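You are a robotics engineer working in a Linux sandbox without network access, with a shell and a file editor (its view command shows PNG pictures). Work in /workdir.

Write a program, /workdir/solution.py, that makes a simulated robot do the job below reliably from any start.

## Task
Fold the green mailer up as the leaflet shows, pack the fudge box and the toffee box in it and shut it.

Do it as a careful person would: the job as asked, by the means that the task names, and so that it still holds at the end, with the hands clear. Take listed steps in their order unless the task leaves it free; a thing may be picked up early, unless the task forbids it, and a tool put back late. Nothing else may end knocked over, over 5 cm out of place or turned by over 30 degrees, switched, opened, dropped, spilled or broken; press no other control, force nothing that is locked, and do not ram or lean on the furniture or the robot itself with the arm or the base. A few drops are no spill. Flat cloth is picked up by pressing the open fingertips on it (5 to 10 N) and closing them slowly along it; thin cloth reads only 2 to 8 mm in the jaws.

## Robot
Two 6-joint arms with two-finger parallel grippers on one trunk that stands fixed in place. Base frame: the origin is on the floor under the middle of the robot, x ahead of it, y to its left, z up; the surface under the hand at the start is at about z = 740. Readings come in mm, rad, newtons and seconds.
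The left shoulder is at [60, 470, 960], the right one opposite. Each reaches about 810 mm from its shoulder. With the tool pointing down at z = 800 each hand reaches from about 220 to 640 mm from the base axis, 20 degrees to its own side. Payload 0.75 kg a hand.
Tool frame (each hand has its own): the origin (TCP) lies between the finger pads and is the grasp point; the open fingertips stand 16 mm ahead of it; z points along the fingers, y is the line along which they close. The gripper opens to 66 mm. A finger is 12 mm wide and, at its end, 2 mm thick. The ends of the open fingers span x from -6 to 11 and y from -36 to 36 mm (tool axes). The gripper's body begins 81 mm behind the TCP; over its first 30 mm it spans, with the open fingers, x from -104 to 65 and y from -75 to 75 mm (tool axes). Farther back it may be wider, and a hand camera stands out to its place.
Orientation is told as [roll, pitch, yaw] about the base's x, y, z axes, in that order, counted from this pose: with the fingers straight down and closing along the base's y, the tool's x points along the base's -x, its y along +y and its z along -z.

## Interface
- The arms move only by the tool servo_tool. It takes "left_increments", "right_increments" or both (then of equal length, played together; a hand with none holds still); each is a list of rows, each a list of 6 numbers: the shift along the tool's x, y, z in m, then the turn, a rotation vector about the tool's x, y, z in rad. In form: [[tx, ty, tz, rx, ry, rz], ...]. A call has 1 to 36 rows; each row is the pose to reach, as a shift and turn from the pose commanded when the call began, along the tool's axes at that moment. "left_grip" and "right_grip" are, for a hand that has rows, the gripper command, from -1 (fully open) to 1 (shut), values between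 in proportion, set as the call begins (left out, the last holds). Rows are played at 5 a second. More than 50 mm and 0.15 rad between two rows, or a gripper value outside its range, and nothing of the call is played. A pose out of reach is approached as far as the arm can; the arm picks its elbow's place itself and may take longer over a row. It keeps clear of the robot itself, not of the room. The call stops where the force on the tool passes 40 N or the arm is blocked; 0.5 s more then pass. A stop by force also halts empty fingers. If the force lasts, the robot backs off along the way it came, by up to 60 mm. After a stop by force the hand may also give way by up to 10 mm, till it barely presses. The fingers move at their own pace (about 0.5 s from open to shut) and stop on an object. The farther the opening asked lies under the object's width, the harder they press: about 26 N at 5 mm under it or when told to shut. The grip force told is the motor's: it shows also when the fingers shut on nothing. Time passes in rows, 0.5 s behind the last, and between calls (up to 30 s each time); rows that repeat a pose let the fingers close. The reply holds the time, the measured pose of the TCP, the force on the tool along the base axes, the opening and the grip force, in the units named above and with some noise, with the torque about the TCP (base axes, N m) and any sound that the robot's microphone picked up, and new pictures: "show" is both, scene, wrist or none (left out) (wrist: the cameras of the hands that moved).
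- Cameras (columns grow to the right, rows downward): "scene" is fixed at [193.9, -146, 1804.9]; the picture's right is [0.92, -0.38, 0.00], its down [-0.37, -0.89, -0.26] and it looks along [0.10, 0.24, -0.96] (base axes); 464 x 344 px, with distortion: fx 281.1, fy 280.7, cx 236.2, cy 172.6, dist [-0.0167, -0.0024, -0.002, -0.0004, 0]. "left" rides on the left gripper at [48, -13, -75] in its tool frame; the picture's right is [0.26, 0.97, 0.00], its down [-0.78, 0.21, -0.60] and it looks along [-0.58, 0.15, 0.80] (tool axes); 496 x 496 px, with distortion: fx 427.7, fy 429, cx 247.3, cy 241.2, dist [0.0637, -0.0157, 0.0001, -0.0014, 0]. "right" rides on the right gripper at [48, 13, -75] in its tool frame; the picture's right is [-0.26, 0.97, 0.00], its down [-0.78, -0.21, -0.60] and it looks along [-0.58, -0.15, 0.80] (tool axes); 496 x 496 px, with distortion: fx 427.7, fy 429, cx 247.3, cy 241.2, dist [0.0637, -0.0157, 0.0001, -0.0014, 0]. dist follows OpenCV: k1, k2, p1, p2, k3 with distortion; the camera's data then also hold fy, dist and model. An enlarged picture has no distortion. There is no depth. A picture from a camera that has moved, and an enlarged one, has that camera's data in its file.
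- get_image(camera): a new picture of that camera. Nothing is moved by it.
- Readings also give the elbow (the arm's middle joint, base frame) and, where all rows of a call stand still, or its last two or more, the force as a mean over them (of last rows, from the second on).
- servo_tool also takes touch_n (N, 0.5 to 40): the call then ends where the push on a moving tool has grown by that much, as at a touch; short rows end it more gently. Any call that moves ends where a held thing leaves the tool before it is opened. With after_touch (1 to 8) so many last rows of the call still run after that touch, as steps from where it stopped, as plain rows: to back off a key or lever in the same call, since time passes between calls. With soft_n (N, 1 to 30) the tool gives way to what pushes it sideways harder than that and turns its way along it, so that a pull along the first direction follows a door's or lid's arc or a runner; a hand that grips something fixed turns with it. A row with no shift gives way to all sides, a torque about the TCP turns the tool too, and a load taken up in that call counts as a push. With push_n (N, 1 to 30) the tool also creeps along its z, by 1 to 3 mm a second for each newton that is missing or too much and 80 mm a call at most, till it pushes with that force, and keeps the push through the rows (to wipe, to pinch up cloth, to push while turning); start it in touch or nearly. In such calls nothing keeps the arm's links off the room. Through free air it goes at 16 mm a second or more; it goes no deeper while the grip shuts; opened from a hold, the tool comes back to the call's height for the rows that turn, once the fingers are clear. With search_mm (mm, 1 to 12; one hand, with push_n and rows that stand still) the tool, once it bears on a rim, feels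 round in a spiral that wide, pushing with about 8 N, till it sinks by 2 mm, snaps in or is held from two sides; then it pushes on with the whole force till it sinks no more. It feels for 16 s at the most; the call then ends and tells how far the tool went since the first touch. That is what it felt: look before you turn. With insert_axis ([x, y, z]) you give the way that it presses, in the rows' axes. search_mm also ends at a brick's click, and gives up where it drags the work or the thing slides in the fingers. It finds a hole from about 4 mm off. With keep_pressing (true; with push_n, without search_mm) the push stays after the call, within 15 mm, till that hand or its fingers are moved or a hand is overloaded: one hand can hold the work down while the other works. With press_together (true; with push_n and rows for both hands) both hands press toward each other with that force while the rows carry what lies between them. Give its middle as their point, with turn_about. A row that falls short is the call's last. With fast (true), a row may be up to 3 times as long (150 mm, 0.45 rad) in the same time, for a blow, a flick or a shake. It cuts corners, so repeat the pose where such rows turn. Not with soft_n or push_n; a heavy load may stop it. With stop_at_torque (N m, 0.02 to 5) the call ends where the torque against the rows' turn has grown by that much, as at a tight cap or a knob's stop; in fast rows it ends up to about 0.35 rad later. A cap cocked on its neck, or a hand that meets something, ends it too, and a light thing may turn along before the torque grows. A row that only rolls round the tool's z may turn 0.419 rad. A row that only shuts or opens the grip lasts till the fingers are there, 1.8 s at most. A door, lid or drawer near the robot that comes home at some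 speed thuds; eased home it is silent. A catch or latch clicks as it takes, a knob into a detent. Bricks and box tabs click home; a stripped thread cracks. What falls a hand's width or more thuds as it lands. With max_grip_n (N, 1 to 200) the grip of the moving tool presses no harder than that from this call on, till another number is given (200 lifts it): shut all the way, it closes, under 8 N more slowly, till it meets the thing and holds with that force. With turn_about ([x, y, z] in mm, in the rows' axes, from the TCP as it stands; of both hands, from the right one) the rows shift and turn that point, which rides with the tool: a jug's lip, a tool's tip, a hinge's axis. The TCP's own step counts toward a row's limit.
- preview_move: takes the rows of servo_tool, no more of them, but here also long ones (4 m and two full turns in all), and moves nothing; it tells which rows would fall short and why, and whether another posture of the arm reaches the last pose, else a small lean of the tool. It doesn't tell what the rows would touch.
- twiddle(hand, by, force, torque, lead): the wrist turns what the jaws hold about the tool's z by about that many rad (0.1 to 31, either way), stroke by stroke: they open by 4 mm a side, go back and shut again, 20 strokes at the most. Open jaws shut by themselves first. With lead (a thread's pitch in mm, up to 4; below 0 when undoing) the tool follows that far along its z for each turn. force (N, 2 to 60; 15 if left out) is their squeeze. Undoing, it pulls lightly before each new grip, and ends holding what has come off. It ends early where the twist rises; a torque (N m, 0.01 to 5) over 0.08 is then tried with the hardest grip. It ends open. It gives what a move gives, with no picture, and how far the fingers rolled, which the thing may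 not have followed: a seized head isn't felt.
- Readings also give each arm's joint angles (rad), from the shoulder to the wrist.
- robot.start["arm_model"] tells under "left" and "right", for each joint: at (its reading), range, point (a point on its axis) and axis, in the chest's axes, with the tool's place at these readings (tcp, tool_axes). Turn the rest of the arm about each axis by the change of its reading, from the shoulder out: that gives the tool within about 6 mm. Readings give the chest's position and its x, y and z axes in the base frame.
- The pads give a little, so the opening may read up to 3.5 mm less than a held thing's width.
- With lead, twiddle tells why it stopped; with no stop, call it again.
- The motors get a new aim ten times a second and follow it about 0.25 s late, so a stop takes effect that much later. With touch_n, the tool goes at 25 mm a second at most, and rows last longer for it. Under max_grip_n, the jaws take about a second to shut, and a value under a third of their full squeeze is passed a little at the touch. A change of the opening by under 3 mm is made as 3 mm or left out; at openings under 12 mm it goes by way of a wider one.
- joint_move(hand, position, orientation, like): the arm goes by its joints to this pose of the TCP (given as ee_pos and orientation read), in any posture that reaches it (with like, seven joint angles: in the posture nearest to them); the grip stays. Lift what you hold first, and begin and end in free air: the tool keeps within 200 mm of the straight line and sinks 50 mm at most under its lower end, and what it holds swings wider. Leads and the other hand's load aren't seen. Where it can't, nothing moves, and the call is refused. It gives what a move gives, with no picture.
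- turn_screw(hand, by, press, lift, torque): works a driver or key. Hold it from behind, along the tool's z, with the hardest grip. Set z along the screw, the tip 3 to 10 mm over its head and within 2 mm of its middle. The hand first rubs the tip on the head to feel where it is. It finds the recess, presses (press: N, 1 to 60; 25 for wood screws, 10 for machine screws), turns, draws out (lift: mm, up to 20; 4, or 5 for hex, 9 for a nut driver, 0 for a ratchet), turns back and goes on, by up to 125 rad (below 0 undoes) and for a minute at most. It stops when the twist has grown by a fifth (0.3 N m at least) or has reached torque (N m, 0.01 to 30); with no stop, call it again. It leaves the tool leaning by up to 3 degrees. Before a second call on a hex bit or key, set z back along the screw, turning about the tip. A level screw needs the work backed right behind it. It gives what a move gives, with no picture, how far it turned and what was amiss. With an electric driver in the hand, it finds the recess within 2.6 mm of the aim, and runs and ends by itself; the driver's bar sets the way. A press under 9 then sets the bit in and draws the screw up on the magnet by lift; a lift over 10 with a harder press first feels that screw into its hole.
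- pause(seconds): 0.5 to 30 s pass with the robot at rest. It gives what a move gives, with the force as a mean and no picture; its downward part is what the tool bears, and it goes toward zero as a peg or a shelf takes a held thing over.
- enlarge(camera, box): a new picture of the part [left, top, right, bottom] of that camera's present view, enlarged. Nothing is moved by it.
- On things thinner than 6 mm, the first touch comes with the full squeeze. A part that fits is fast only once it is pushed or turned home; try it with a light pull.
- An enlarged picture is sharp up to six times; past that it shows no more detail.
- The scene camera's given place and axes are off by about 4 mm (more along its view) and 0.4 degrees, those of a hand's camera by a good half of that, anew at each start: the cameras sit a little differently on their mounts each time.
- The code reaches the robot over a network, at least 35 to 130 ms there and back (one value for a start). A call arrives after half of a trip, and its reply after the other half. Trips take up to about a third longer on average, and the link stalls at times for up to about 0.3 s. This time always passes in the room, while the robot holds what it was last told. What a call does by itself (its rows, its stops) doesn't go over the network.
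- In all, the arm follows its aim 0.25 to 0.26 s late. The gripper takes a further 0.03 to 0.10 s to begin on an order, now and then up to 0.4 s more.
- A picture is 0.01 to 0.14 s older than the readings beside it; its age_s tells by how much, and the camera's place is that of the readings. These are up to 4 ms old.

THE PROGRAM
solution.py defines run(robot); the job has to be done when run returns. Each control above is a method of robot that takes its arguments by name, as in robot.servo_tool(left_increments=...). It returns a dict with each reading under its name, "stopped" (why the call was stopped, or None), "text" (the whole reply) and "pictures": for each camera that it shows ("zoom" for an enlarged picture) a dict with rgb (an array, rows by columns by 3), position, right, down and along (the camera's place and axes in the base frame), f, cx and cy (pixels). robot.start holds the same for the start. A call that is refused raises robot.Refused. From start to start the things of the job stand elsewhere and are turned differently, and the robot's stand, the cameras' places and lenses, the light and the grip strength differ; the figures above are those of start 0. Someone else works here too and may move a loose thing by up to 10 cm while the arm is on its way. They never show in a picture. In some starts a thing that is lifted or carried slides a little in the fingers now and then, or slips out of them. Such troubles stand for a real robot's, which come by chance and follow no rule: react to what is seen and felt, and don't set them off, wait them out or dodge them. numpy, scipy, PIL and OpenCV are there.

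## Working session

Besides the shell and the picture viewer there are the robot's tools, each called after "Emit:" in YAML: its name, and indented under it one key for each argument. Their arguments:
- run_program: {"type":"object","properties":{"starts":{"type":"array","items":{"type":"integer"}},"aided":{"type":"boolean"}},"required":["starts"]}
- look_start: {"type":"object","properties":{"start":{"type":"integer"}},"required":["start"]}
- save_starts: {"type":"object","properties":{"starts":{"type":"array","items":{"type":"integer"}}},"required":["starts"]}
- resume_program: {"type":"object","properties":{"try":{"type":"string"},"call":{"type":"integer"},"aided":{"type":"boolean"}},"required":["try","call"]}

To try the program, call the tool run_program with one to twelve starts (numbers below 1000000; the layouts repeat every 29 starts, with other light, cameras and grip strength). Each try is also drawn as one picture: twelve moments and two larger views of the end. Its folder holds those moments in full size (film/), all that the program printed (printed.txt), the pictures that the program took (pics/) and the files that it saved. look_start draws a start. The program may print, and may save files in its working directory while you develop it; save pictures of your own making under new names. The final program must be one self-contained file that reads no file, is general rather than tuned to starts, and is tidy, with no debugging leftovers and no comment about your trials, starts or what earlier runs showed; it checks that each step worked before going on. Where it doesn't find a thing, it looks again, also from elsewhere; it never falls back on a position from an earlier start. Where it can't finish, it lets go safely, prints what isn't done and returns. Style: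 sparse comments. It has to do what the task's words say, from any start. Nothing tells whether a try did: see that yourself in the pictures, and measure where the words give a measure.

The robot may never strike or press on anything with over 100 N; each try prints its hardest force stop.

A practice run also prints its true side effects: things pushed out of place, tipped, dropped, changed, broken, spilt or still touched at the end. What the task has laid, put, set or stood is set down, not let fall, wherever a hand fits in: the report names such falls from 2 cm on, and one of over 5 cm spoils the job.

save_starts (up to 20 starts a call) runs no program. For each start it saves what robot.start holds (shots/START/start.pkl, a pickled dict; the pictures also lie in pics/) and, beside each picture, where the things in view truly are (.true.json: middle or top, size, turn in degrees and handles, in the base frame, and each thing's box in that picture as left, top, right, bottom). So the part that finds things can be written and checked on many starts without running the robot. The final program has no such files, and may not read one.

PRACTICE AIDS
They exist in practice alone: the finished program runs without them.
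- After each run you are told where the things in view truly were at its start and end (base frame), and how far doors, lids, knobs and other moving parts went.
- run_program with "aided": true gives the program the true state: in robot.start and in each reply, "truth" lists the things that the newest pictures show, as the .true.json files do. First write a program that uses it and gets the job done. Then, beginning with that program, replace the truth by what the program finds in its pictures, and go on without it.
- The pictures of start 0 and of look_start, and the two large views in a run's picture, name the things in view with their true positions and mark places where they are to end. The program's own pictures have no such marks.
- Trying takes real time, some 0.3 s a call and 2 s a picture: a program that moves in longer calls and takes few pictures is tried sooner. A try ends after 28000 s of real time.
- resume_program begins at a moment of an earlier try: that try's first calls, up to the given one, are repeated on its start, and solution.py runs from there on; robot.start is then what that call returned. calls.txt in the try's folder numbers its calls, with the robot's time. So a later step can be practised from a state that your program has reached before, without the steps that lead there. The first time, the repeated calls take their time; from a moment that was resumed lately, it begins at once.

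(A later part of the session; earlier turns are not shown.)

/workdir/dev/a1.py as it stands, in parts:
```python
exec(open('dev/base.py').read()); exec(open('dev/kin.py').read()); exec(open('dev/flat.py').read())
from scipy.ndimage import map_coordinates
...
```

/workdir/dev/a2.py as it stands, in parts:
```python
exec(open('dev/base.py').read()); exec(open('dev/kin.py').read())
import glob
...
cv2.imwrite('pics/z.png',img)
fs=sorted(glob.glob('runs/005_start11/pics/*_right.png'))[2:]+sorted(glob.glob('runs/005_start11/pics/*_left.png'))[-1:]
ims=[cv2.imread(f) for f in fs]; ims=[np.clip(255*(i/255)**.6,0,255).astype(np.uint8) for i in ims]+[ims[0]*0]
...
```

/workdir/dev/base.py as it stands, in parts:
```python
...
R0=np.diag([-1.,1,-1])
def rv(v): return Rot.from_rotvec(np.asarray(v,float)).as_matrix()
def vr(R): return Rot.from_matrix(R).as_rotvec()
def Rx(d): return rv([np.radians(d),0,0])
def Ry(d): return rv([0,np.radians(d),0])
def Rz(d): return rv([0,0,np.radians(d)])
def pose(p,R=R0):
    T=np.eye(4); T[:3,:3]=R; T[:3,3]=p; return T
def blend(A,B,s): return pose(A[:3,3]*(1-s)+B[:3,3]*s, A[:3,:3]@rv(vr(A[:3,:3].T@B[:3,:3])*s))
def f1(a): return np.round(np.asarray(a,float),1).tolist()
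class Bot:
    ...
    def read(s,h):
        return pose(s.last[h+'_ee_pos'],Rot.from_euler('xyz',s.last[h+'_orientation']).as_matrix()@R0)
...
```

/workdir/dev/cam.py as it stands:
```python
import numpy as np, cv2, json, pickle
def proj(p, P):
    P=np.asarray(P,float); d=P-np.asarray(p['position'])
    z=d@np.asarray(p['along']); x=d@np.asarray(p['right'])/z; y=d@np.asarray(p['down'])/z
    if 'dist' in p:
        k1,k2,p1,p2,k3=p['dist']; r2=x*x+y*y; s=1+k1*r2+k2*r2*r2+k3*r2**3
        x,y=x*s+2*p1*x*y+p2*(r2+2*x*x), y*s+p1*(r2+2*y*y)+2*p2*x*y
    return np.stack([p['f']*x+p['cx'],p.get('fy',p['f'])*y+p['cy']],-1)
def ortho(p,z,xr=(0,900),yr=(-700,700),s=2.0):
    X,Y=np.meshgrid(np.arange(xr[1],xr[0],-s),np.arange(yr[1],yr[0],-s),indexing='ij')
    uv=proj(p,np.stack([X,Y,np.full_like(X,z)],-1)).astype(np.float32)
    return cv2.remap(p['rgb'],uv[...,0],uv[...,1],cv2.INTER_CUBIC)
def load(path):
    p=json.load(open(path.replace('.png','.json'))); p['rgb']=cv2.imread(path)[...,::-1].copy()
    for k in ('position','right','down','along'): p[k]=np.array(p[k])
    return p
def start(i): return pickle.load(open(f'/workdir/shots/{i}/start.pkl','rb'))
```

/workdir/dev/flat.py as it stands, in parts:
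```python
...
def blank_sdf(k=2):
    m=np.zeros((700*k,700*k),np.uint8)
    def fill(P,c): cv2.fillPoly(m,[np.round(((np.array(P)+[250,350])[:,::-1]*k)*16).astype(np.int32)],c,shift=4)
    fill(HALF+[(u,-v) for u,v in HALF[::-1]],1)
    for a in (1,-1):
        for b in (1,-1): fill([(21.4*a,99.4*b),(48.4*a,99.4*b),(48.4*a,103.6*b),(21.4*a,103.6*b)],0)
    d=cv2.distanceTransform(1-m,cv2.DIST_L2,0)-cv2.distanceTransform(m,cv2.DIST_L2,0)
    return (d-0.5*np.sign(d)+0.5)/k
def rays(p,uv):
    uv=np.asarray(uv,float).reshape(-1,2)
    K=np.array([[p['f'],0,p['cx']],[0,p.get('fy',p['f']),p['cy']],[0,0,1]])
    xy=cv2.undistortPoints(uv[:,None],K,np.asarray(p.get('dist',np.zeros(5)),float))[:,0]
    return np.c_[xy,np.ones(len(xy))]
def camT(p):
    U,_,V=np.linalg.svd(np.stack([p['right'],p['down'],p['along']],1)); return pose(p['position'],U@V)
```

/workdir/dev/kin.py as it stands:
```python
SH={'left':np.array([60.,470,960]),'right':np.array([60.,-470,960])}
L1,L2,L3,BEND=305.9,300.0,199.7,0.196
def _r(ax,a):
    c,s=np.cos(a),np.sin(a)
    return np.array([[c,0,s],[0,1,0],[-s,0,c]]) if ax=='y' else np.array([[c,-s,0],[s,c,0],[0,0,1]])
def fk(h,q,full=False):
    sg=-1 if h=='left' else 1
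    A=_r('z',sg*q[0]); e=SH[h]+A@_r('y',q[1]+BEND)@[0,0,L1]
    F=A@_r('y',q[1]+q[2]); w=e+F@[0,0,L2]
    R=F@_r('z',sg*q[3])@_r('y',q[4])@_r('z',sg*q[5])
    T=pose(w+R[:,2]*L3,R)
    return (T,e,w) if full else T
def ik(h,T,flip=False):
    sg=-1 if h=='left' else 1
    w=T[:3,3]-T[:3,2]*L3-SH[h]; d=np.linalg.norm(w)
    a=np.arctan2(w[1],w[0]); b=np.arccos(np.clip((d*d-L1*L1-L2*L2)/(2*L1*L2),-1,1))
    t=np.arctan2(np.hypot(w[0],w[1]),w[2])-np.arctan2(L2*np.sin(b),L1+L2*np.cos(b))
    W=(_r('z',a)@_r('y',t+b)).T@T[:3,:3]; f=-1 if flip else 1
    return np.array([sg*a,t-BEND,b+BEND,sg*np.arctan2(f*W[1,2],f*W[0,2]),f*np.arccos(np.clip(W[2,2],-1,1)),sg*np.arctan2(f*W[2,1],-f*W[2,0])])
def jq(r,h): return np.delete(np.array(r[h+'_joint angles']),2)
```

View /workdir/pics/z.png

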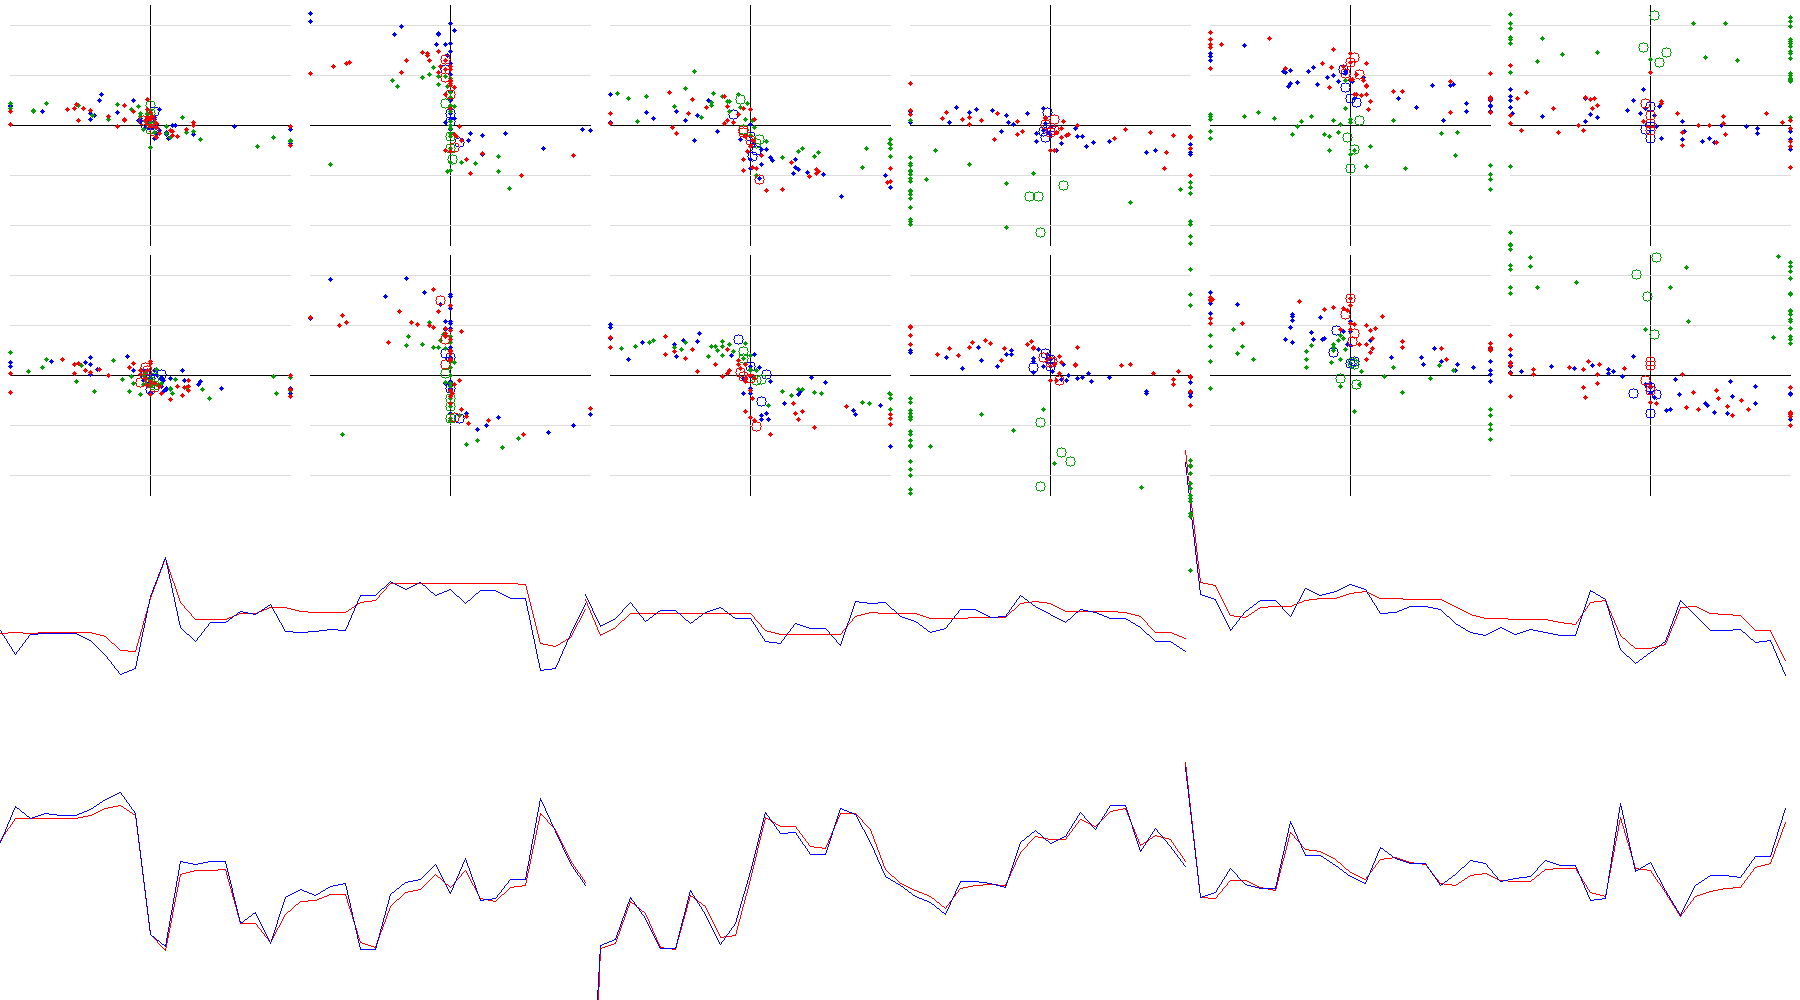

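View /workdir/pics/w.png

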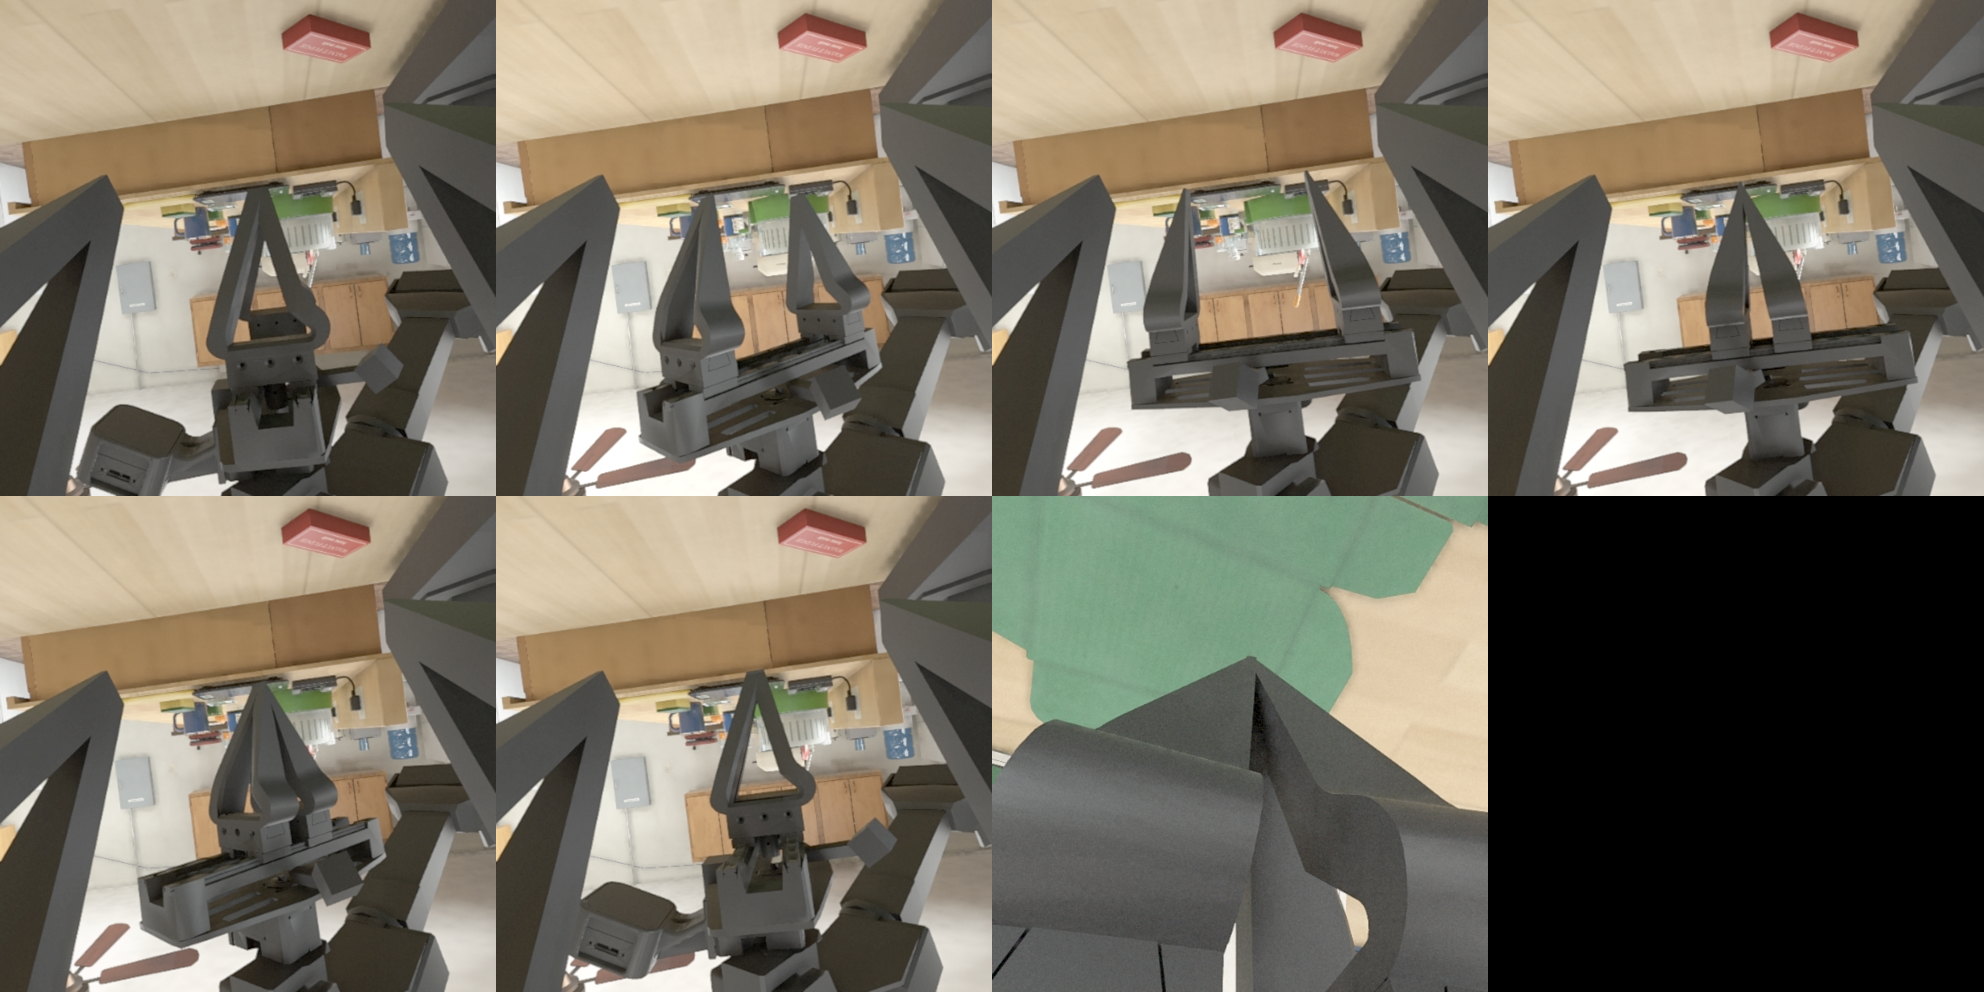

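```bash
cd /workdir; cat > dev/a3.py <<'E'
exec(open('dev/base.py').read()); exec(open('dev/kin.py').read()); exec(open('dev/cam.py').read())
import glob
fs=sorted(glob.glob('runs/005_start11/pics/*_right.png'))[2:]
out=[]
for f,a,ax,off in ((fs[5],0,0,-10),(fs[3],90,1,0),(fs[2],90,1,0)):
    p=load(f); 
    Rr=rv(np.radians(6.2)*-(Rx(75)@Rz(90)@Ry(20)@R0)[:,2]); tcp=np.array([400,-120,1000.])
    for k in ('right','down','along'): p[k]=Rr@p[k]
    p['position']=tcp+Rr@(p['position']-tcp)
    T=pose([400.2,31,986.8],Rx(1.5)@Ry(.8)@Rz(a)@R0)
    s=.3; Z,A=np.meshgrid(np.arange(-190,30,s),np.arange(-110,90,s),indexing='ij')
    P=np.zeros(Z.shape+(3,)); P[...,2]=Z; P[...,ax]=A; P[...,1-ax]=off
    uv=proj(p,P@T[:3,:3].T+T[:3,3]).astype(np.float32)
    im=cv2.remap(p['rgb'],uv[...,0],uv[...,1],cv2.INTER_CUBIC); im=np.clip(255*(im/255)**.6,0,255).astype(np.uint8)
    for z in range(-180,30,20): cv2.line(im,(0,int((z+190)/s)),(700,int((z+190)/s)),(255,255,0)); cv2.putText(im,str(z),(0,int((z+190)/s)),0,.5,(255,0,0))
    for x in range(-100,90,20): cv2.line(im,(int((x+110)/s),0),(int((x+110)/s),800),(255,255,0)); cv2.putText(im,str(x),(int((x+110)/s),15),0,.5,(255,0,0))
    out.append(im)
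cv2.imwrite('pics/z.png',np.hstack(out)[...,::-1])
exec(open('dev/flat.py').read())
p=load('runs/004_start11/pics/000_left.png'); s=start(11)
T=pose(s['left_ee_pos'],Rot.from_euler('xyz',s['left_orientation']).as_matrix()@R0); C=np.linalg.inv(T)@camT(p); print(C.round(3))
for uv,y in (((114.7,123),-33),((114.7,163),-33),((390,194),33),((372,225),33),((0,372),-33),((412,496),33)):
    d=C[:3,:3]@rays(p,uv)[0]; print(uv,(C[:3,3]+d*(y-C[1,3])/d[1]).round(1))
E
python3 dev/a3.py
```

```text
[[  0.254  -0.777  -0.576  48.746]
 [  0.967   0.205   0.151 -14.222]
 [  0.     -0.596   0.803 -74.995]
 [  0.      0.      0.      1.   ]]
(114.7, 123) [  7.3 -33.   15.4]
(114.7, 163) [ -4.1 -33.   18.7]
(390, 194) [ 6.  33.  16.2]
(372, 225) [-3.9 33.  16.8]
(0, 372) [ -4.9 -33.  -39.7]
(412, 496) [-20.6  33.  -40.8]
```

View /workdir/pics/z.png

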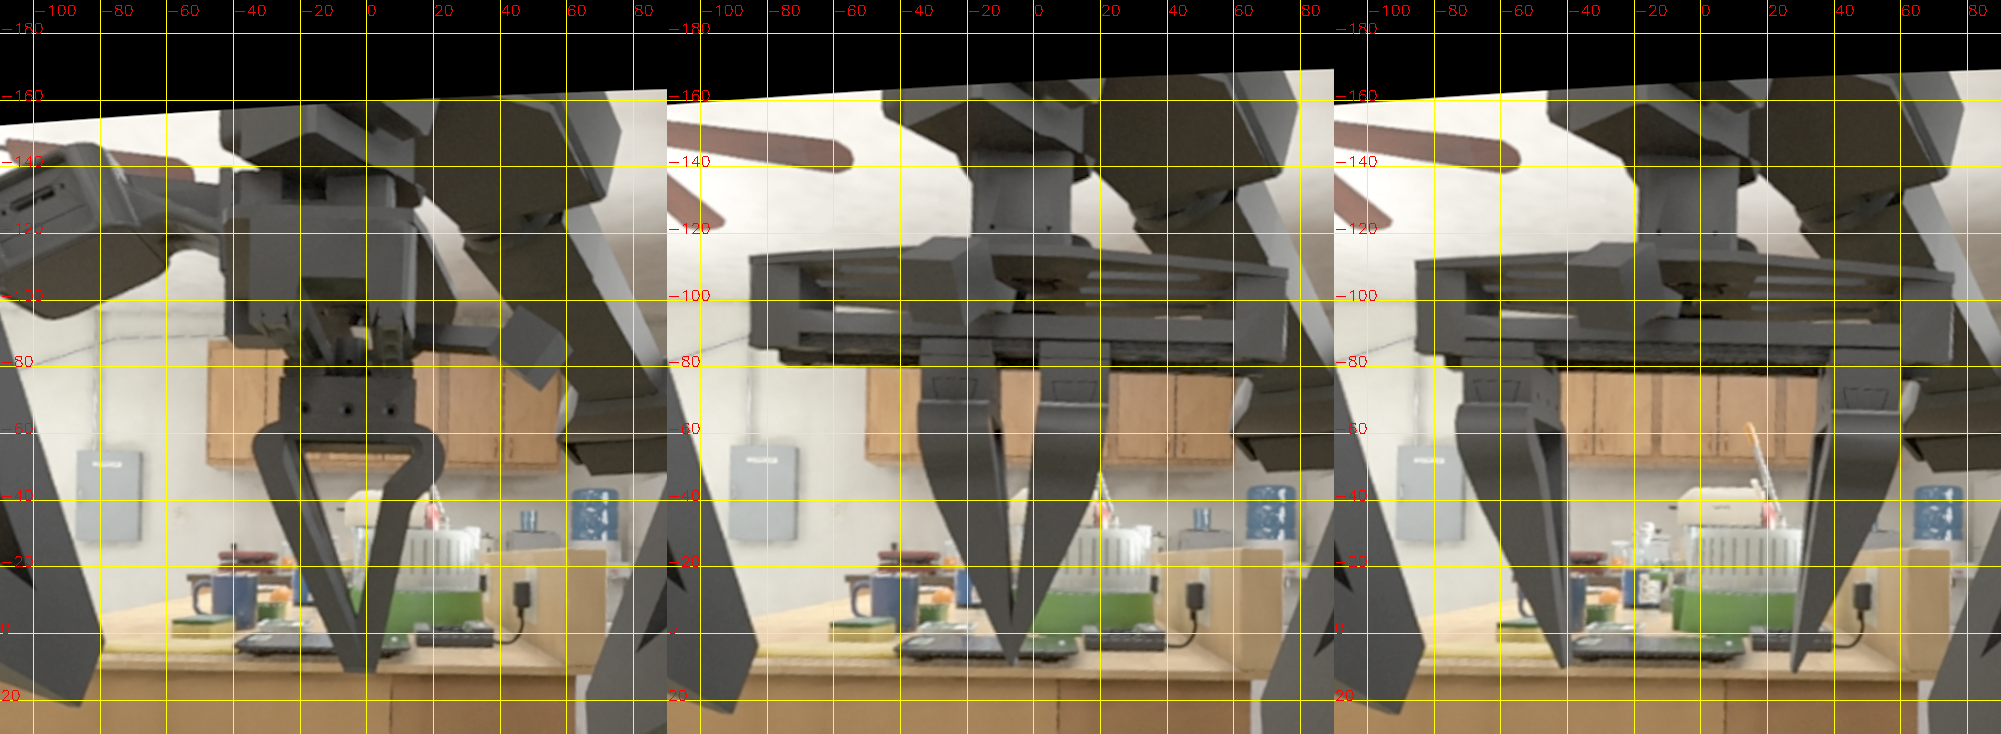

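```bash
cd /workdir
cat > dev/mot.py <<'E'
HANDS=('left','right')
SIDE={'left':1,'right':-1}
TIP=np.array([1.5,0,16.])
MID=np.radians([0,.4,-.15,0,.6,0]); HALFB=np.radians([.2,.95,.55,.2,.25,.25])
def at(p,R,pt=TIP): return pose(np.asarray(p,float)-R@pt,R)
def tip(T,pt=TIP): return T[:3,3]+T[:3,:3]@pt
class Bot2:
    def __init__(s,robot):
        s.r=robot; s.last=robot.start; s.out=open('log.txt','w')
        s.dq={h:np.zeros(6) for h in HANDS}; s.dir={h:np.zeros(6) for h in HANDS}
        s.cmd={h:fk(h,jq(s.last,h)-MID) for h in HANDS}
        s.goal={h:s.true(h) for h in HANDS}; s.grip={h:-1 for h in HANDS}; s.n=0
    def log(s,*a): print(*a,file=s.out,flush=True)
    def read(s,h): return pose(s.last[h+'_ee_pos'],Rot.from_euler('xyz',s.last[h+'_orientation']).as_matrix()@R0)
    def true(s,h):
        q=jq(s.last,h); return fk(h,q+s.dq[h])@np.linalg.inv(fk(h,q))@s.read(h)
    def order(s,h,A,B):
        f=jq(s.last,h)[4]<0; qa,qb=ik(h,A,f),ik(h,B,f)
        s.dir[h]=np.clip(s.dir[h]+((qb-qa+np.pi)%(2*np.pi)-np.pi)/np.radians(.15),-1,1)
        return fk(h,qb-s.dq[h]-MID+HALFB*s.dir[h])@np.linalg.inv(fk(h,qb))@B
    def go(s,left=None,right=None,step=25,turn=0.10,hold=0,lg=None,rg=None,**kw):
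        W={h:(w if isinstance(w,list) else [w]) for h,w in (('left',left),('right',right)) if w is not None}
        g={'left':lg,'right':rg}
        for h in g:
            if g[h] is not None:
                s.grip[h]=g[h]
                if h not in W: W[h]=[s.goal[h]]
        rows={h:[] for h in W}; cur={h:s.goal[h] for h in W}; prev={h:s.cmd[h] for h in W}
        def size(A,B,st,tu): return max(np.linalg.norm(B[:3,3]-A[:3,3])/st,np.linalg.norm(vr(A[:3,:3].T@B[:3,:3]))/tu)
        for i in range(max(len(w) for w in W.values())):
            nx={h:W[h][min(i,len(W[h])-1)] for h in W}
            k=max(1,int(np.ceil(max(size(cur[h],nx[h],step,turn) for h in W)-1e-6)))
            for j in range(k):
                C={h:s.order(h,blend(cur[h],nx[h],j/k),blend(cur[h],nx[h],(j+1)/k)) for h in W}
                m=max(1,int(np.ceil(max(size(prev[h],C[h],49,.148) for h in W))))
                for h in W: rows[h]+=[blend(prev[h],C[h],(a+1)/m) for a in range(m)]
                prev=C
            cur=nx
        for h in W: rows[h]+=[prev[h]]*hold
        N=len(rows[h]); show=kw.pop('show',None)
        for a in range(0,N,36):
            args=dict(kw)
            if show and a+36>=N: args['show']=show
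            for h in W:
                I=np.linalg.inv(s.cmd[h])
                args[h+'_increments']=[np.r_[(I@T)[:3,3]/1000,vr((I@T)[:3,:3])].tolist() for T in rows[h][a:a+36]]
                args[h+'_grip']=s.grip[h]
            s.last=s.r.servo_tool(**args); s.n+=1
            for h in W:
                s.cmd[h]=s.read(h) if s.last['stopped'] else rows[h][min(a+36,N)-1]
                s.goal[h]=s.true(h) if s.last['stopped'] else cur[h]
            if s.last['stopped']: s.log('STOP',s.last['stopped'],s.last['text'][:200]); break
        if 'sound' in s.last['text'] or 'click' in s.last['text']: s.log([l for l in s.last['text'].split('\n') if 'sound' in l or 'click' in l])
        return s.last
    def say(s,h,tag='',M=np.eye(4),pt=TIP):
        I=np.linalg.inv(M); T=s.true(h); G=s.goal[h]
        s.log(f'#{s.n}',tag,h[0],'tip',f1(tip(I@T,pt)),'err',f1(tip(I@T,pt)-tip(I@G,pt)),'F',np.round(s.last[h+'_force']).astype(int).tolist(),'gap',s.last[h+'_finger_gap'])
    def truth(s,tag='',r=None):
        if r is None: r=s.r.get_image(camera='scene'); s.n+=1
        t=r['truth']; t=t['things'] if isinstance(t,dict) else t
        s.T=T={x['name'].replace('green mailer','').strip():x for x in t}
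        def a(n): return '%d'%round(T[n]['now']) if n in T else '-'
        m=T.get('')
        if m: s.M=pose(m['centre'],Rz(m['yaw']+90))
        s.log(f'#{s.n}',tag,(m['centre'],m['yaw']+90,m.get('tilt')) if m else '', 'F',a('front wall'),'B',a('back wall'),'lid',a('lid'),'tuck',a('tuck flap'),*[f"| {d[0].upper()}: fe {a(d+' front ear')} be {a(d+' back ear')} w {a(d+' outer wall')},{a(d+' wall top')},{a(d+' inner wall')} wg {a(d+' lid wing')}" for d in HANDS])
    def dump(s): pickle.dump({k:v for k,v in s.__dict__.items() if k not in('r','out','last')},open(f'state{s.n}.pkl','wb'))
    def load(s,f): s.__dict__.update(pickle.load(open(f,'rb')))
E
cat > dev/e3.py <<'E'
def run(robot):
    b=Bot2(robot)
    b.dq={'left':np.radians([.3,0,-.3,-1.5,.7,1.]),'right':np.radians([.6,.3,-.8,-1.4,.3,-5.2])}
    b.truth('start',robot.start); M=b.M.copy(); M[2,3]=740
    P=lambda u,v,z,R:M@at([u,v,z],R)
    Rr=Rx(25)@R0; Rl=Rx(-40)@R0
    b.go(P(0,265,80,Rl),P(10,-30,80,Rr),lg=1,rg=1); b.say('left','',M); b.say('right','',M)
    b.go(P(0,265,12,Rl),P(10,-30,12,Rr),step=12); b.say('left','',M); b.say('right','',M)
    for z in (6,2,-2,-6):
        b.go(P(0,265,z,Rl),P(10,-30,z-2,Rr),step=4); b.say('left',z,M); b.say('right',z,M)
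    b.go(right=P(10,-30,-14,Rr),step=4); b.say('right','',M)
    for v in (257,252,248,244):
        b.go(P(0,v,-4,Rl),step=3); b.say('left',v,M)
    b.truth()
    for v,z in ((244,2),(244,6),(242,12),(236,20),(220,25)):
        b.go(P(0,v,z,Rl),step=3); b.say('left',(v,z),M); b.truth()
    b.dump()
E
cat > mk.sh <<'E'
#!/bin/bash
cd /workdir; cat dev/base.py dev/kin.py dev/flat.py dev/mot.py dev/$1.py > solution.py
E
chmod +x mk.sh; ./mk.sh e3
```

```text
(no output)
```

Emit:
run_program:
  starts: [11]
  aided: true

```text
start 11: the program ran to its end; ended at 24 s after 22 calls; force stops 3, the hardest at 47 N; side effects: xmas box is still touched; picture: runs/006_start11/film.png
truly, at the start (base frame, mm): green mailer middle [289.0, 27.0, 741.0], turned -94.0 degrees; fudge box middle [297.0, 384.0, 751.0], turned -43.0 degrees; green mailer inside top [293.0, 27.0, 743.0], turned -94.0 degrees; toffee box middle [280.0, -298.0, 750.0], turned 24.0 degrees; green mailer left inner wall middle [305.0, 245.0, 741.0], turned to 0.0 degrees (shut 90.0, open 0.0); green mailer left wall top middle [302.0, 207.0, 741.0], turned to 0.0 degrees (shut 90.0, open 0.0); green mailer left outer wall middle [299.0, 170.0, 741.0], turned to 0.0 degrees (shut 90.0, open 0.0); green mailer left back ear middle [398.0, 154.0, 741.0], turned to 0.0 degrees (shut 90.0, open 0.0); green mailer left front ear middle [199.0, 169.0, 741.0], turned to -0.0 degrees (shut 90.0, open 0.0); green mailer left lid wing middle [499.0, 135.0, 741.0], turned to 0.0 degrees (shut 90.0, open 0.0); green mailer right outer wall middle [278.0, -116.0, 741.0], turned to 0.0 degrees (shut 90.0, open 0.0); green mailer back wall middle [390.0, 20.0, 741.0], turned to -0.0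 degrees (shut 90.0, open 0.0); green mailer right wall top middle [275.0, -153.0, 741.0], turned to 0.0 degrees (shut 90.0, open 0.0); green mailer right back ear middle [378.0, -115.0, 741.0], turned to 0.0 degrees (shut 90.0, open 0.0); green mailer right front ear middle [179.0, -100.0, 741.0], turned to -0.0 degrees (shut 90.0, open 0.0); green mailer front wall middle [188.0, 35.0, 741.0], turned to 0.0 degrees (shut 90.0, open 0.0)
truly, at the end (base frame, mm): green mailer middle [297.0, 25.0, 742.0], turned -93.0 degrees; fudge box middle [299.0, 381.0, 751.0], turned -42.0 degrees; green mailer inside top [301.0, 25.0, 743.0], turned -93.0 degrees; toffee box middle [280.0, -298.0, 750.0], turned 24.0 degrees; green mailer left inner wall middle [309.0, 243.0, 742.0], turned to -0.0 degrees (shut 90.0, open 0.0); green mailer left wall top middle [307.0, 206.0, 742.0], turned to 0.0 degrees (shut 90.0, open 0.0); green mailer left outer wall middle [305.0, 168.0, 742.0], turned to 0.0 degrees (shut 90.0, open 0.0); green mailer back wall middle [398.0, 20.0, 742.0], turned to -0.0 degrees (shut 90.0, open 0.0); green mailer right outer wall middle [289.0, -117.0, 742.0], turned to 0.0 degrees (shut 90.0, open 0.0); green mailer front wall middle [196.0, 31.0, 742.0], turned to 0.0 degrees (shut 90.0, open 0.0); green mailer right back ear middle [389.0, -115.0, 742.0], turned to 0.0 degrees (shut 90.0, open 0.0); green mailer left front ear middle [205.0, 166.0, 742.0], turned to 0.0 degrees (shut 90.0, open 0.0); green mailer left back ear middle [404.0, 154.0, 742.0], turned to 0.0 degrees (shut 90.0, open 0.0); green mailer right wall top middle [286.0, -155.0, 742.0], turned to 0.0 degrees (shut 90.0, open 0.0); green mailer right front ear middle [190.0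, -104.0, 742.0], turned to 0.0 degrees (shut 90.0, open 0.0); green mailer right inner wall middle [284.0, -193.0, 742.0], turned to 0.0 degrees (shut 90.0, open 0.0)
truly, parts that move: green mailer left inner wall turns from 90 (shut) to 0 (open) degrees: 0 at the start, 0 to 0 on the way, -0 at the end; green mailer left wall top turns from 90 (shut) to 0 (open) degrees: 0 at the start, 0 to 0 on the way, 0 at the end; green mailer left outer wall turns from 90 (shut) to 0 (open) degrees: 0 at the start, 0 to 0 on the way, 0 at the end; green mailer left back ear turns from 90 (shut) to 0 (open) degrees: 0 at the start, 0 to 0 on the way, 0 at the end; green mailer left front ear turns from 90 (shut) to 0 (open) degrees: -0 at the start, -0 to -0 on the way, 0 at the end; green mailer left lid wing turns from 90 (shut) to 0 (open) degrees: 0 at the start, 0 to 0 on the way, 0 at the end; green mailer right outer wall turns from 90 (shut) to 0 (open) degrees: 0 at the start, 0 to 0 on the way, 0 at the end; green mailer back wall turns from 90 (shut) to 0 (open) degrees: -0 at the start, -0 to -0 on the way, -0 at the end
```

```bash
cd /workdir; cat $(ls -d runs/* | tail -1)/log.txt
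```

```text
#0 start ([289.0, 27.0, 741.0], -4.0, 0) F 0 B 0 lid - tuck - | L: fe 0 be 0 w 0,0,0 wg 0 | R: fe 0 be 0 w 0,0,- wg -
#1  l tip [-4.8, 267.4, 79.0] err [-4.8, 2.4, -1.0] F [2, -1, 3] gap 0.0
#1  r tip [9.8, -34.3, 80.8] err [-0.2, -4.3, 0.8] F [1, 2, 4] gap 0.0
#2  l tip [-2.4, 268.7, 13.1] err [-2.4, 3.7, 1.1] F [-6, 0, 4] gap 0.0
#2  r tip [10.3, -36.4, 8.7] err [0.3, -6.4, -3.3] F [-2, -3, 5] gap 0.0
#3 6 l tip [-1.4, 268.7, 7.2] err [-1.4, 3.7, 1.2] F [-8, 3, 18] gap 0.0
#3 6 r tip [12.0, -33.0, 6.0] err [2.0, -3.0, 2.0] F [-2, -4, 7] gap 0.0
#4 2 l tip [-0.6, 267.7, 6.7] err [-0.6, 2.7, 4.7] F [-8, 4, 18] gap 0.0
#4 2 r tip [12.2, -32.5, 5.7] err [2.2, -2.5, 5.7] F [-5, -10, 12] gap 0.0
#5 -2 l tip [1.4, 266.6, 5.7] err [1.4, 1.6, 7.7] F [-13, 6, 28] gap 0.0
#5 -2 r tip [13.3, -29.4, 5.4] err [3.3, 0.6, 9.4] F [-6, -11, 15] gap 0.0
STOP stopped in row 1 (left hand): the force on the tool passed its limit at 47 N (the readings are from after the stop); the commanded pose is now the measured one t: 8.5
left_ee_pos: [315.8, 302.8, 759.3]
left_orientation: [-0.702, -0.039, -0.056]
left_force: [-1.6, -1.1, 3.7]
left_ft_torque: [-0.21, 0.03, 0.02]
left_finger_gap: 0.0
left_gripper_force: 0.0
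left
#6 -6 l tip [3.8, 264.1, 8.2] err [0.0, 0.0, 0.0] F [-2, -1, 4] gap 0.0
#6 -6 r tip [14.3, -27.2, 5.9] err [0.0, 0.0, 0.0] F [-2, -2, 1] gap 0.0
#7  r tip [17.6, -21.4, 5.7] err [7.6, 8.6, 19.7] F [-6, -12, 20] gap 0.0
STOP stopped in row 5 (left hand): the force on the tool passed its limit at 42 N (the readings are from after the stop); the commanded pose is now the measured one t: 12.1
left_ee_pos: [317.3, 299.9, 757.0]
left_orientation: [-0.7, -0.04, -0.047]
left_force: [-1.6, -0.6, 5.0]
left_ft_torque: [0.29, -0.13, 0.09]
left_finger_gap: 0.0
left_gripper_force: 0.1
left_j
#8 257 l tip [5.6, 261.2, 5.9] err [0.0, 0.0, 0.0] F [-2, -1, 5] gap 0.0
STOP stopped in row 5 (left hand): the force on the tool passed its limit at 40 N (the readings are from after the stop); the commanded pose is now the measured one t: 13.8
left_ee_pos: [319.4, 296.1, 756.9]
left_orientation: [-0.698, -0.037, -0.031]
left_force: [-0.3, -1.0, 2.9]
left_ft_torque: [0.14, -0.06, 0.16]
left_finger_gap: 0.0
left_gripper_force: 0.0
lef
#9 252 l tip [8.1, 257.5, 5.8] err [0.0, 0.0, 0.0] F [0, -1, 3] gap 0.0
#10 248 l tip [10.6, 251.7, 5.3] err [10.6, 3.7, 9.3] F [-9, 15, 33] gap 0.0
#11 244 l tip [10.9, 248.3, 5.3] err [10.9, 4.3, 9.3] F [-6, 16, 31] gap 0.0
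#12  ([301.0, 28.0, 742.0], -5.0, 0) F 0 B 0 lid - tuck - | L: fe 0 be 0 w 0,0,0 wg - | R: fe 0 be 0 w 0,0,0 wg -
#13 (244, 2) l tip [8.5, 245.3, 5.9] err [8.5, 1.3, 3.9] F [7, 0, 2] gap 0.0
#14  ([300.0, 26.0, 742.0], -4.0, 0) F 0 B 0 lid - tuck - | L: fe 0 be 0 w 0,0,0 wg - | R: fe 0 be 0 w 0,0,0 wg -
#15 (244, 6) l tip [1.0, 244.8, 6.1] err [1.0, 0.8, 0.1] F [7, 0, -4] gap 0.0
#16  ([297.0, 25.0, 742.0], -3.0, 0) F 0 B 0 lid - tuck - | L: fe 0 be 0 w 0,0,0 wg - | R: fe 0 be 0 w 0,0,0 wg -
#17 (242, 12) l tip [-1.8, 244.1, 9.9] err [-1.8, 2.1, -2.1] F [6, -1, -8] gap 0.0
#18  ([297.0, 25.0, 742.0], -3.0, 0) F 0 B 0 lid - tuck - | L: fe 0 be 0 w 0,0,0 wg - | R: fe 0 be 0 w 0,0,0 wg -
#19 (236, 20) l tip [-2.5, 238.7, 17.8] err [-2.5, 2.7, -2.2] F [5, 0, -7] gap 0.0
#20  ([297.0, 25.0, 742.0], -3.0, 0) F 0 B 0 lid - tuck - | L: fe 0 be 0 w 0,0,0 wg - | R: fe 0 be 0 w 0,0,0 wg -
#21 (220, 25) l tip [0.8, 221.4, 23.8] err [0.8, 1.4, -1.2] F [-1, 1, -5] gap 0.0
#22  ([297.0, 25.0, 742.0], -3.0, 0) F 0 B 0 lid - tuck - | L: fe 0 be 0 w 0,0,0 wg - | R: fe 0 be 0 w 0,0,0 wg -
```

```bash
cd /workdir
cat >> dev/flat.py <<'E'
from scipy.ndimage import map_coordinates
from scipy.optimize import least_squares
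SDF=blank_sdf()
def edge_rays(p,most=500):
    im=cv2.GaussianBlur(p['rgb'],(0,0),0.8).astype(float); s=im.sum(2)+20
    g=(im[...,1]-im[...,0])/s; G=(g>0.04).astype(np.uint8)
    wood=((im[...,0]-im[...,2])/s>0.05)&(g<0)
    e=(G>0)&(cv2.erode(G,np.ones((3,3)))==0)&(cv2.dilate(wood.astype(np.uint8),np.ones((5,5)))>0)
    y,x=np.nonzero(e); k=max(1,len(x)//most)
    return rays(p,np.c_[x,y][::k])
def flat_res(C,r,sc):
    d=r@C[:3,:3].T; P=C[:3,3]+d*((2.2-C[2,3])/d[:,2])[:,None]
    f=map_coordinates(SDF,[(P[:,0]+250)*2,(P[:,1]+350)*2],order=1,mode='nearest')+0.3
    return np.sign(f)*np.sqrt(np.log1p((f/sc)**2))*sc
def calibrate(b,M,poses):
    for h in HANDS:
        S=np.diag([1,SIDE[h],1,1.]); V=[]
        for T in poses:
            r=b.go(**{h:M@S@T@S},step=40,turn=.13,hold=1,show='wrist'); p=r['pictures'][h]; q=jq(r,h)
            V.append((q,np.linalg.inv(fk(h,q))@camT(p),edge_rays(p)))
        I=np.linalg.inv(M)
        def res(z,sc): return np.concatenate([flat_res(I@fk(h,q+np.radians(z))@X,e,sc) for q,X,e in V]+[z/[.7,.7,1,1.5,1.5,4]*sc*.5])
        z=np.zeros(6)
        for sc in (15,6,2,1): o=least_squares(res,z,args=(sc,)); z=o.x
        b.dq[h]=np.radians(z); b.log('cal',h,f1(z),round(np.median(np.abs(o.fun)),2)); b.goal[h]=b.true(h)
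        b.go(**{h:pose([350,SIDE[h]*330,930])},step=40,turn=.13)
E
cat > dev/e4.py <<'E'
def run(robot):
    b=Bot2(robot)
    b.truth('start',robot.start); M=b.M.copy(); M[2,3]=740
    b.go(pose([350,330,950]),pose([350,-330,950]),step=40)
    calibrate(b,M,[pose([40,140,170],Ry(20)@Rx(-15)@R0),pose([40,170,110],Rx(-40)@R0),pose([30,190,130],Rx(-40)@Rz(80)@R0)])
    P=lambda u,v,z,R:M@at([u,v,z],R)
    Rr=Rx(20)@R0; Rl=Rx(-40)@R0
    b.go(P(0,265,80,Rl),P(10,-30,80,Rr),lg=1,rg=1)
    b.go(P(0,265,12,Rl),P(10,-30,12,Rr),step=12); b.say('left','',M); b.say('right','',M)
    for z in (6,3,0,-3):
        b.go(P(0,265,z,Rl),P(10,-30,z-2,Rr),step=4); b.say('left',z,M); b.say('right',z,M)
    b.dump()
    for v in (257,252,248,244):
        b.go(P(0,v,-3,Rl),step=3); b.say('left',v,M)
    b.truth()
    for v,z in ((244,2),(244,6),(242,12),(236,20),(220,25)):
        b.go(P(0,v,z,Rl),step=3); b.say('left',(v,z),M); b.truth()
    b.dump()
E
./mk.sh e4
```

```text
(no output)
```

Emit:
run_program:
  starts: [3]
  aided: true

```text
start 3: the program ran to its end; ended at 42 s after 30 calls; force stops 1, the hardest at 40 N; side effects: xmas box is still touched; picture: runs/007_start3/film.png
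truly, at the start (base frame, mm): green mailer middle [274.0, -132.0, 741.0], turned -100.0 degrees; fudge box middle [345.0, 338.0, 751.0], turned 135.0 degrees; green mailer inside top [277.0, -132.0, 743.0], turned -100.0 degrees; toffee box middle [345.0, -375.0, 750.0], turned -67.0 degrees; green mailer right lid wing middle [451.0, -287.0, 741.0], turned to 0.0 degrees (shut 90.0, open 0.0); green mailer left wall top middle [304.0, 47.0, 741.0], turned to 0.0 degrees (shut 90.0, open 0.0); green mailer left inner wall middle [311.0, 83.0, 741.0], turned to 0.0 degrees (shut 90.0, open 0.0); green mailer left outer wall middle [298.0, 9.0, 741.0], turned to 0.0 degrees (shut 90.0, open 0.0); green mailer right back ear middle [349.0, -282.0, 741.0], turned to 0.0 degrees (shut 90.0, open 0.0); green mailer left back ear middle [395.0, -16.0, 741.0], turned to 0.0 degrees (shut 90.0, open 0.0); green mailer left front ear middle [198.0, 18.0, 741.0], turned to -0.0 degrees (shut 90.0, open 0.0); green mailer right wall top middle [243.0, -310.0, 741.0], turned to 0.0 degrees (shut 90.0, open 0.0); green mailer left lid wing middle [493.0, -45.0, 741.0], turned to 0.0 degrees (shut 90.0, open 0.0); green mailer right outer wall middle [249.0, -273.0, 741.0], turned to 0.0 degrees (shut 90.0, open 0.0); green mailer right inner wall middle [236.0, -347.0, 741.0], turned to 0.0 degrees (shut 90.0, open 0.0); green mailer lid middle [471.0, -166.0, 741.0], turned to 0.0 degrees (shut 90.0, open 0.0)
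truly, at the end (base frame, mm): green mailer middle [273.0, -137.0, 742.0], turned -99.0 degrees; fudge box middle [345.0, 338.0, 751.0], turned 135.0 degrees; green mailer inside top [277.0, -138.0, 743.0], turned -99.0 degrees; toffee box middle [347.0, -377.0, 750.0], turned -68.0 degrees; green mailer left inner wall middle [308.0, 78.0, 742.0], turned to 0.0 degrees (shut 90.0, open 0.0); green mailer left wall top middle [302.0, 41.0, 742.0], turned to 0.0 degrees (shut 90.0, open 0.0); green mailer back wall middle [373.0, -153.0, 742.0], turned to -0.0 degrees (shut 90.0, open 0.0); green mailer left outer wall middle [296.0, 4.0, 742.0], turned to -0.0 degrees (shut 90.0, open 0.0); green mailer right outer wall middle [251.0, -278.0, 742.0], turned to -0.0 degrees (shut 90.0, open 0.0); green mailer front wall middle [174.0, -121.0, 742.0], turned to 0.0 degrees (shut 90.0, open 0.0); green mailer right back ear middle [350.0, -286.0, 742.0], turned to 0.1 degrees (shut 90.0, open 0.0); green mailer left back ear middle [393.0, -20.0, 742.0], turned to 0.0 degrees (shut 90.0, open 0.0); green mailer left front ear middle [196.0, 12.0, 742.0], turned to 0.0 degrees (shut 90.0, open 0.0); green mailer right wall top middle [245.0, -316.0, 742.0], turned to 0.0 degrees (shut 90.0, open 0.0); green mailer lid middle [471.0, -169.0, 741.0], turned to 0.0 degrees (shut 90.0, open 0.0); green mailer right inner wall middle [239.0, -353.0, 742.0], turned to 0.0 degrees (shut 90.0, open 0.0)
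truly, parts that move: green mailer right lid wing turns from 90 (shut) to 0 (open) degrees: 0 at the start, 0 to 0 on the way, 0 at the end; green mailer left wall top turns from 90 (shut) to 0 (open) degrees: 0 at the start, 0 to 0 on the way, 0 at the end; green mailer left inner wall turns from 90 (shut) to 0 (open) degrees: 0 at the start, 0 to 0 on the way, 0 at the end; green mailer left outer wall turns from 90 (shut) to 0 (open) degrees: 0 at the start, 0 to 0 on the way, -0 at the end; green mailer right back ear turns from 90 (shut) to 0 (open) degrees: 0 at the start, 0 to 0.1 on the way, 0.1 at the end; green mailer left back ear turns from 90 (shut) to 0 (open) degrees: 0 at the start, 0 to 0 on the way, 0 at the end; green mailer left front ear turns from 90 (shut) to 0 (open) degrees: -0 at the start, -0 to -0 on the way, 0 at the end; green mailer right wall top turns from 90 (shut) to 0 (open) degrees: 0 at the start, 0 to 0 on the way, 0 at the end
```

```bash
cd /workdir; cat $(ls -d runs/* | tail -1)/log.txt | cut -c1-170
```

```text
#0 start ([274.0, -132.0, 741.0], -10.0, 0) F - B - lid 0 tuck - | L: fe 0 be 0 w 0,0,0 wg 0 | R: fe - be 0 w 0,0,0 wg 0
cal left [0.4, -0.0, -0.2, 0.4, -0.8, -0.8] 0.7
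cal right [1.2, -0.4, -0.1, -3.4, 0.5, -0.8] 0.62
#11  l tip [-2.3, 266.7, 13.2] err [-2.3, 1.7, 1.2] F [-5, 4, 4] gap 0.0
#11  r tip [6.7, -36.0, 10.9] err [-3.3, -6.0, -1.1] F [0, 0, 3] gap 0.0
#12 6 l tip [-2.5, 266.7, 7.9] err [-2.5, 1.7, 1.9] F [-4, 4, 5] gap 0.0
#12 6 r tip [7.6, -33.8, 7.0] err [-2.4, -3.8, 3.0] F [-4, -4, 13] gap 0.0
#13 3 l tip [-2.1, 266.5, 4.8] err [-2.1, 1.5, 1.8] F [-4, 5, 5] gap 0.0
#13 3 r tip [8.7, -33.1, 6.8] err [-1.3, -3.1, 5.8] F [-7, -11, 23] gap 0.0
#14 0 l tip [-1.8, 266.5, 2.4] err [-1.8, 1.5, 2.4] F [-5, 6, 9] gap 0.0
#14 0 r tip [9.2, -32.0, 6.8] err [-0.8, -2.0, 8.8] F [-8, -14, 26] gap 0.0
STOP stopped in row 1 (right hand): the force on the tool passed its limit at 40 N (the readings are from after the stop); the commanded pose is now the measured one t: 3
left_ee_pos: [319.8, 141.5, 755.1]
left_orientation: [-0.7, 0.01, -0.175]
left_force: [-0.8, -0.5, 0.5]
left_ft_torque: [0.08, -0.08, 0.04]
left_finger_gap: 0.0
left_gripper_force: 25.9
left_j
#15 -3 l tip [-1.9, 265.7, 2.4] err [0.0, 0.0, 0.0] F [-1, 0, 0] gap 0.0
#15 -3 r tip [11.1, -25.7, 8.9] err [0.0, 0.0, 0.0] F [2, 2, 0] gap 0.0
#16 257 l tip [3.5, 261.7, 2.5] err [3.5, 4.7, 5.5] F [-12, 21, 22] gap 0.0
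#17 252 l tip [6.0, 257.9, 2.5] err [6.0, 5.9, 5.5] F [-10, 21, 21] gap 0.0
#18 248 l tip [7.5, 255.8, 2.4] err [7.5, 7.8, 5.4] F [-8, 23, 22] gap 0.0
#19 244 l tip [8.8, 252.4, 2.6] err [8.8, 8.4, 5.6] F [-6, 22, 21] gap 0.0
#20  ([276.0, -131.0, 741.0], -10.0, 0) F 0 B 0 lid - tuck - | L: fe 0 be 0 w 0,0,0 wg - | R: fe 0 be 0 w 0,0,0 wg -
#21 (244, 2) l tip [2.4, 245.3, 2.3] err [2.4, 1.3, 0.3] F [8, -3, -6] gap 0.0
#22  ([273.0, -137.0, 742.0], -9.0, 0) F 0 B 0 lid 0 tuck - | L: fe 0 be 0 w 0,0,0 wg - | R: fe 0 be 0 w 0,0,- wg -
#23 (244, 6) l tip [-2.3, 246.4, 3.0] err [-2.3, 2.4, -3.0] F [4, -4, -7] gap 0.0
#24  ([273.0, -137.0, 742.0], -9.0, 0) F 0 B 0 lid 0 tuck - | L: fe 0 be 0 w 0,0,0 wg - | R: fe 0 be 0 w 0,0,- wg -
#25 (242, 12) l tip [-2.0, 244.9, 9.5] err [-2.0, 2.9, -2.5] F [4, -3, -6] gap 0.0
#26  ([273.0, -137.0, 742.0], -9.0, 0) F 0 B 0 lid 0 tuck - | L: fe 0 be 0 w 0,0,0 wg - | R: fe 0 be 0 w 0,0,- wg -
#27 (236, 20) l tip [0.3, 238.3, 18.9] err [0.3, 2.3, -1.1] F [-1, 1, -4] gap 0.0
#28  ([273.0, -137.0, 742.0], -9.0, 0) F 0 B 0 lid 0 tuck - | L: fe 0 be 0 w 0,0,0 wg - | R: fe 0 be 0 w 0,0,- wg -
#29 (220, 25) l tip [3.1, 222.7, 25.3] err [3.1, 2.7, 0.3] F [-1, 2, -4] gap 0.0
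#30  ([273.0, -137.0, 742.0], -9.0, 0) F 0 B 0 lid 0 tuck - | L: fe 0 be 0 w 0,0,0 wg - | R: fe 0 be 0 w 0,0,- wg -
```

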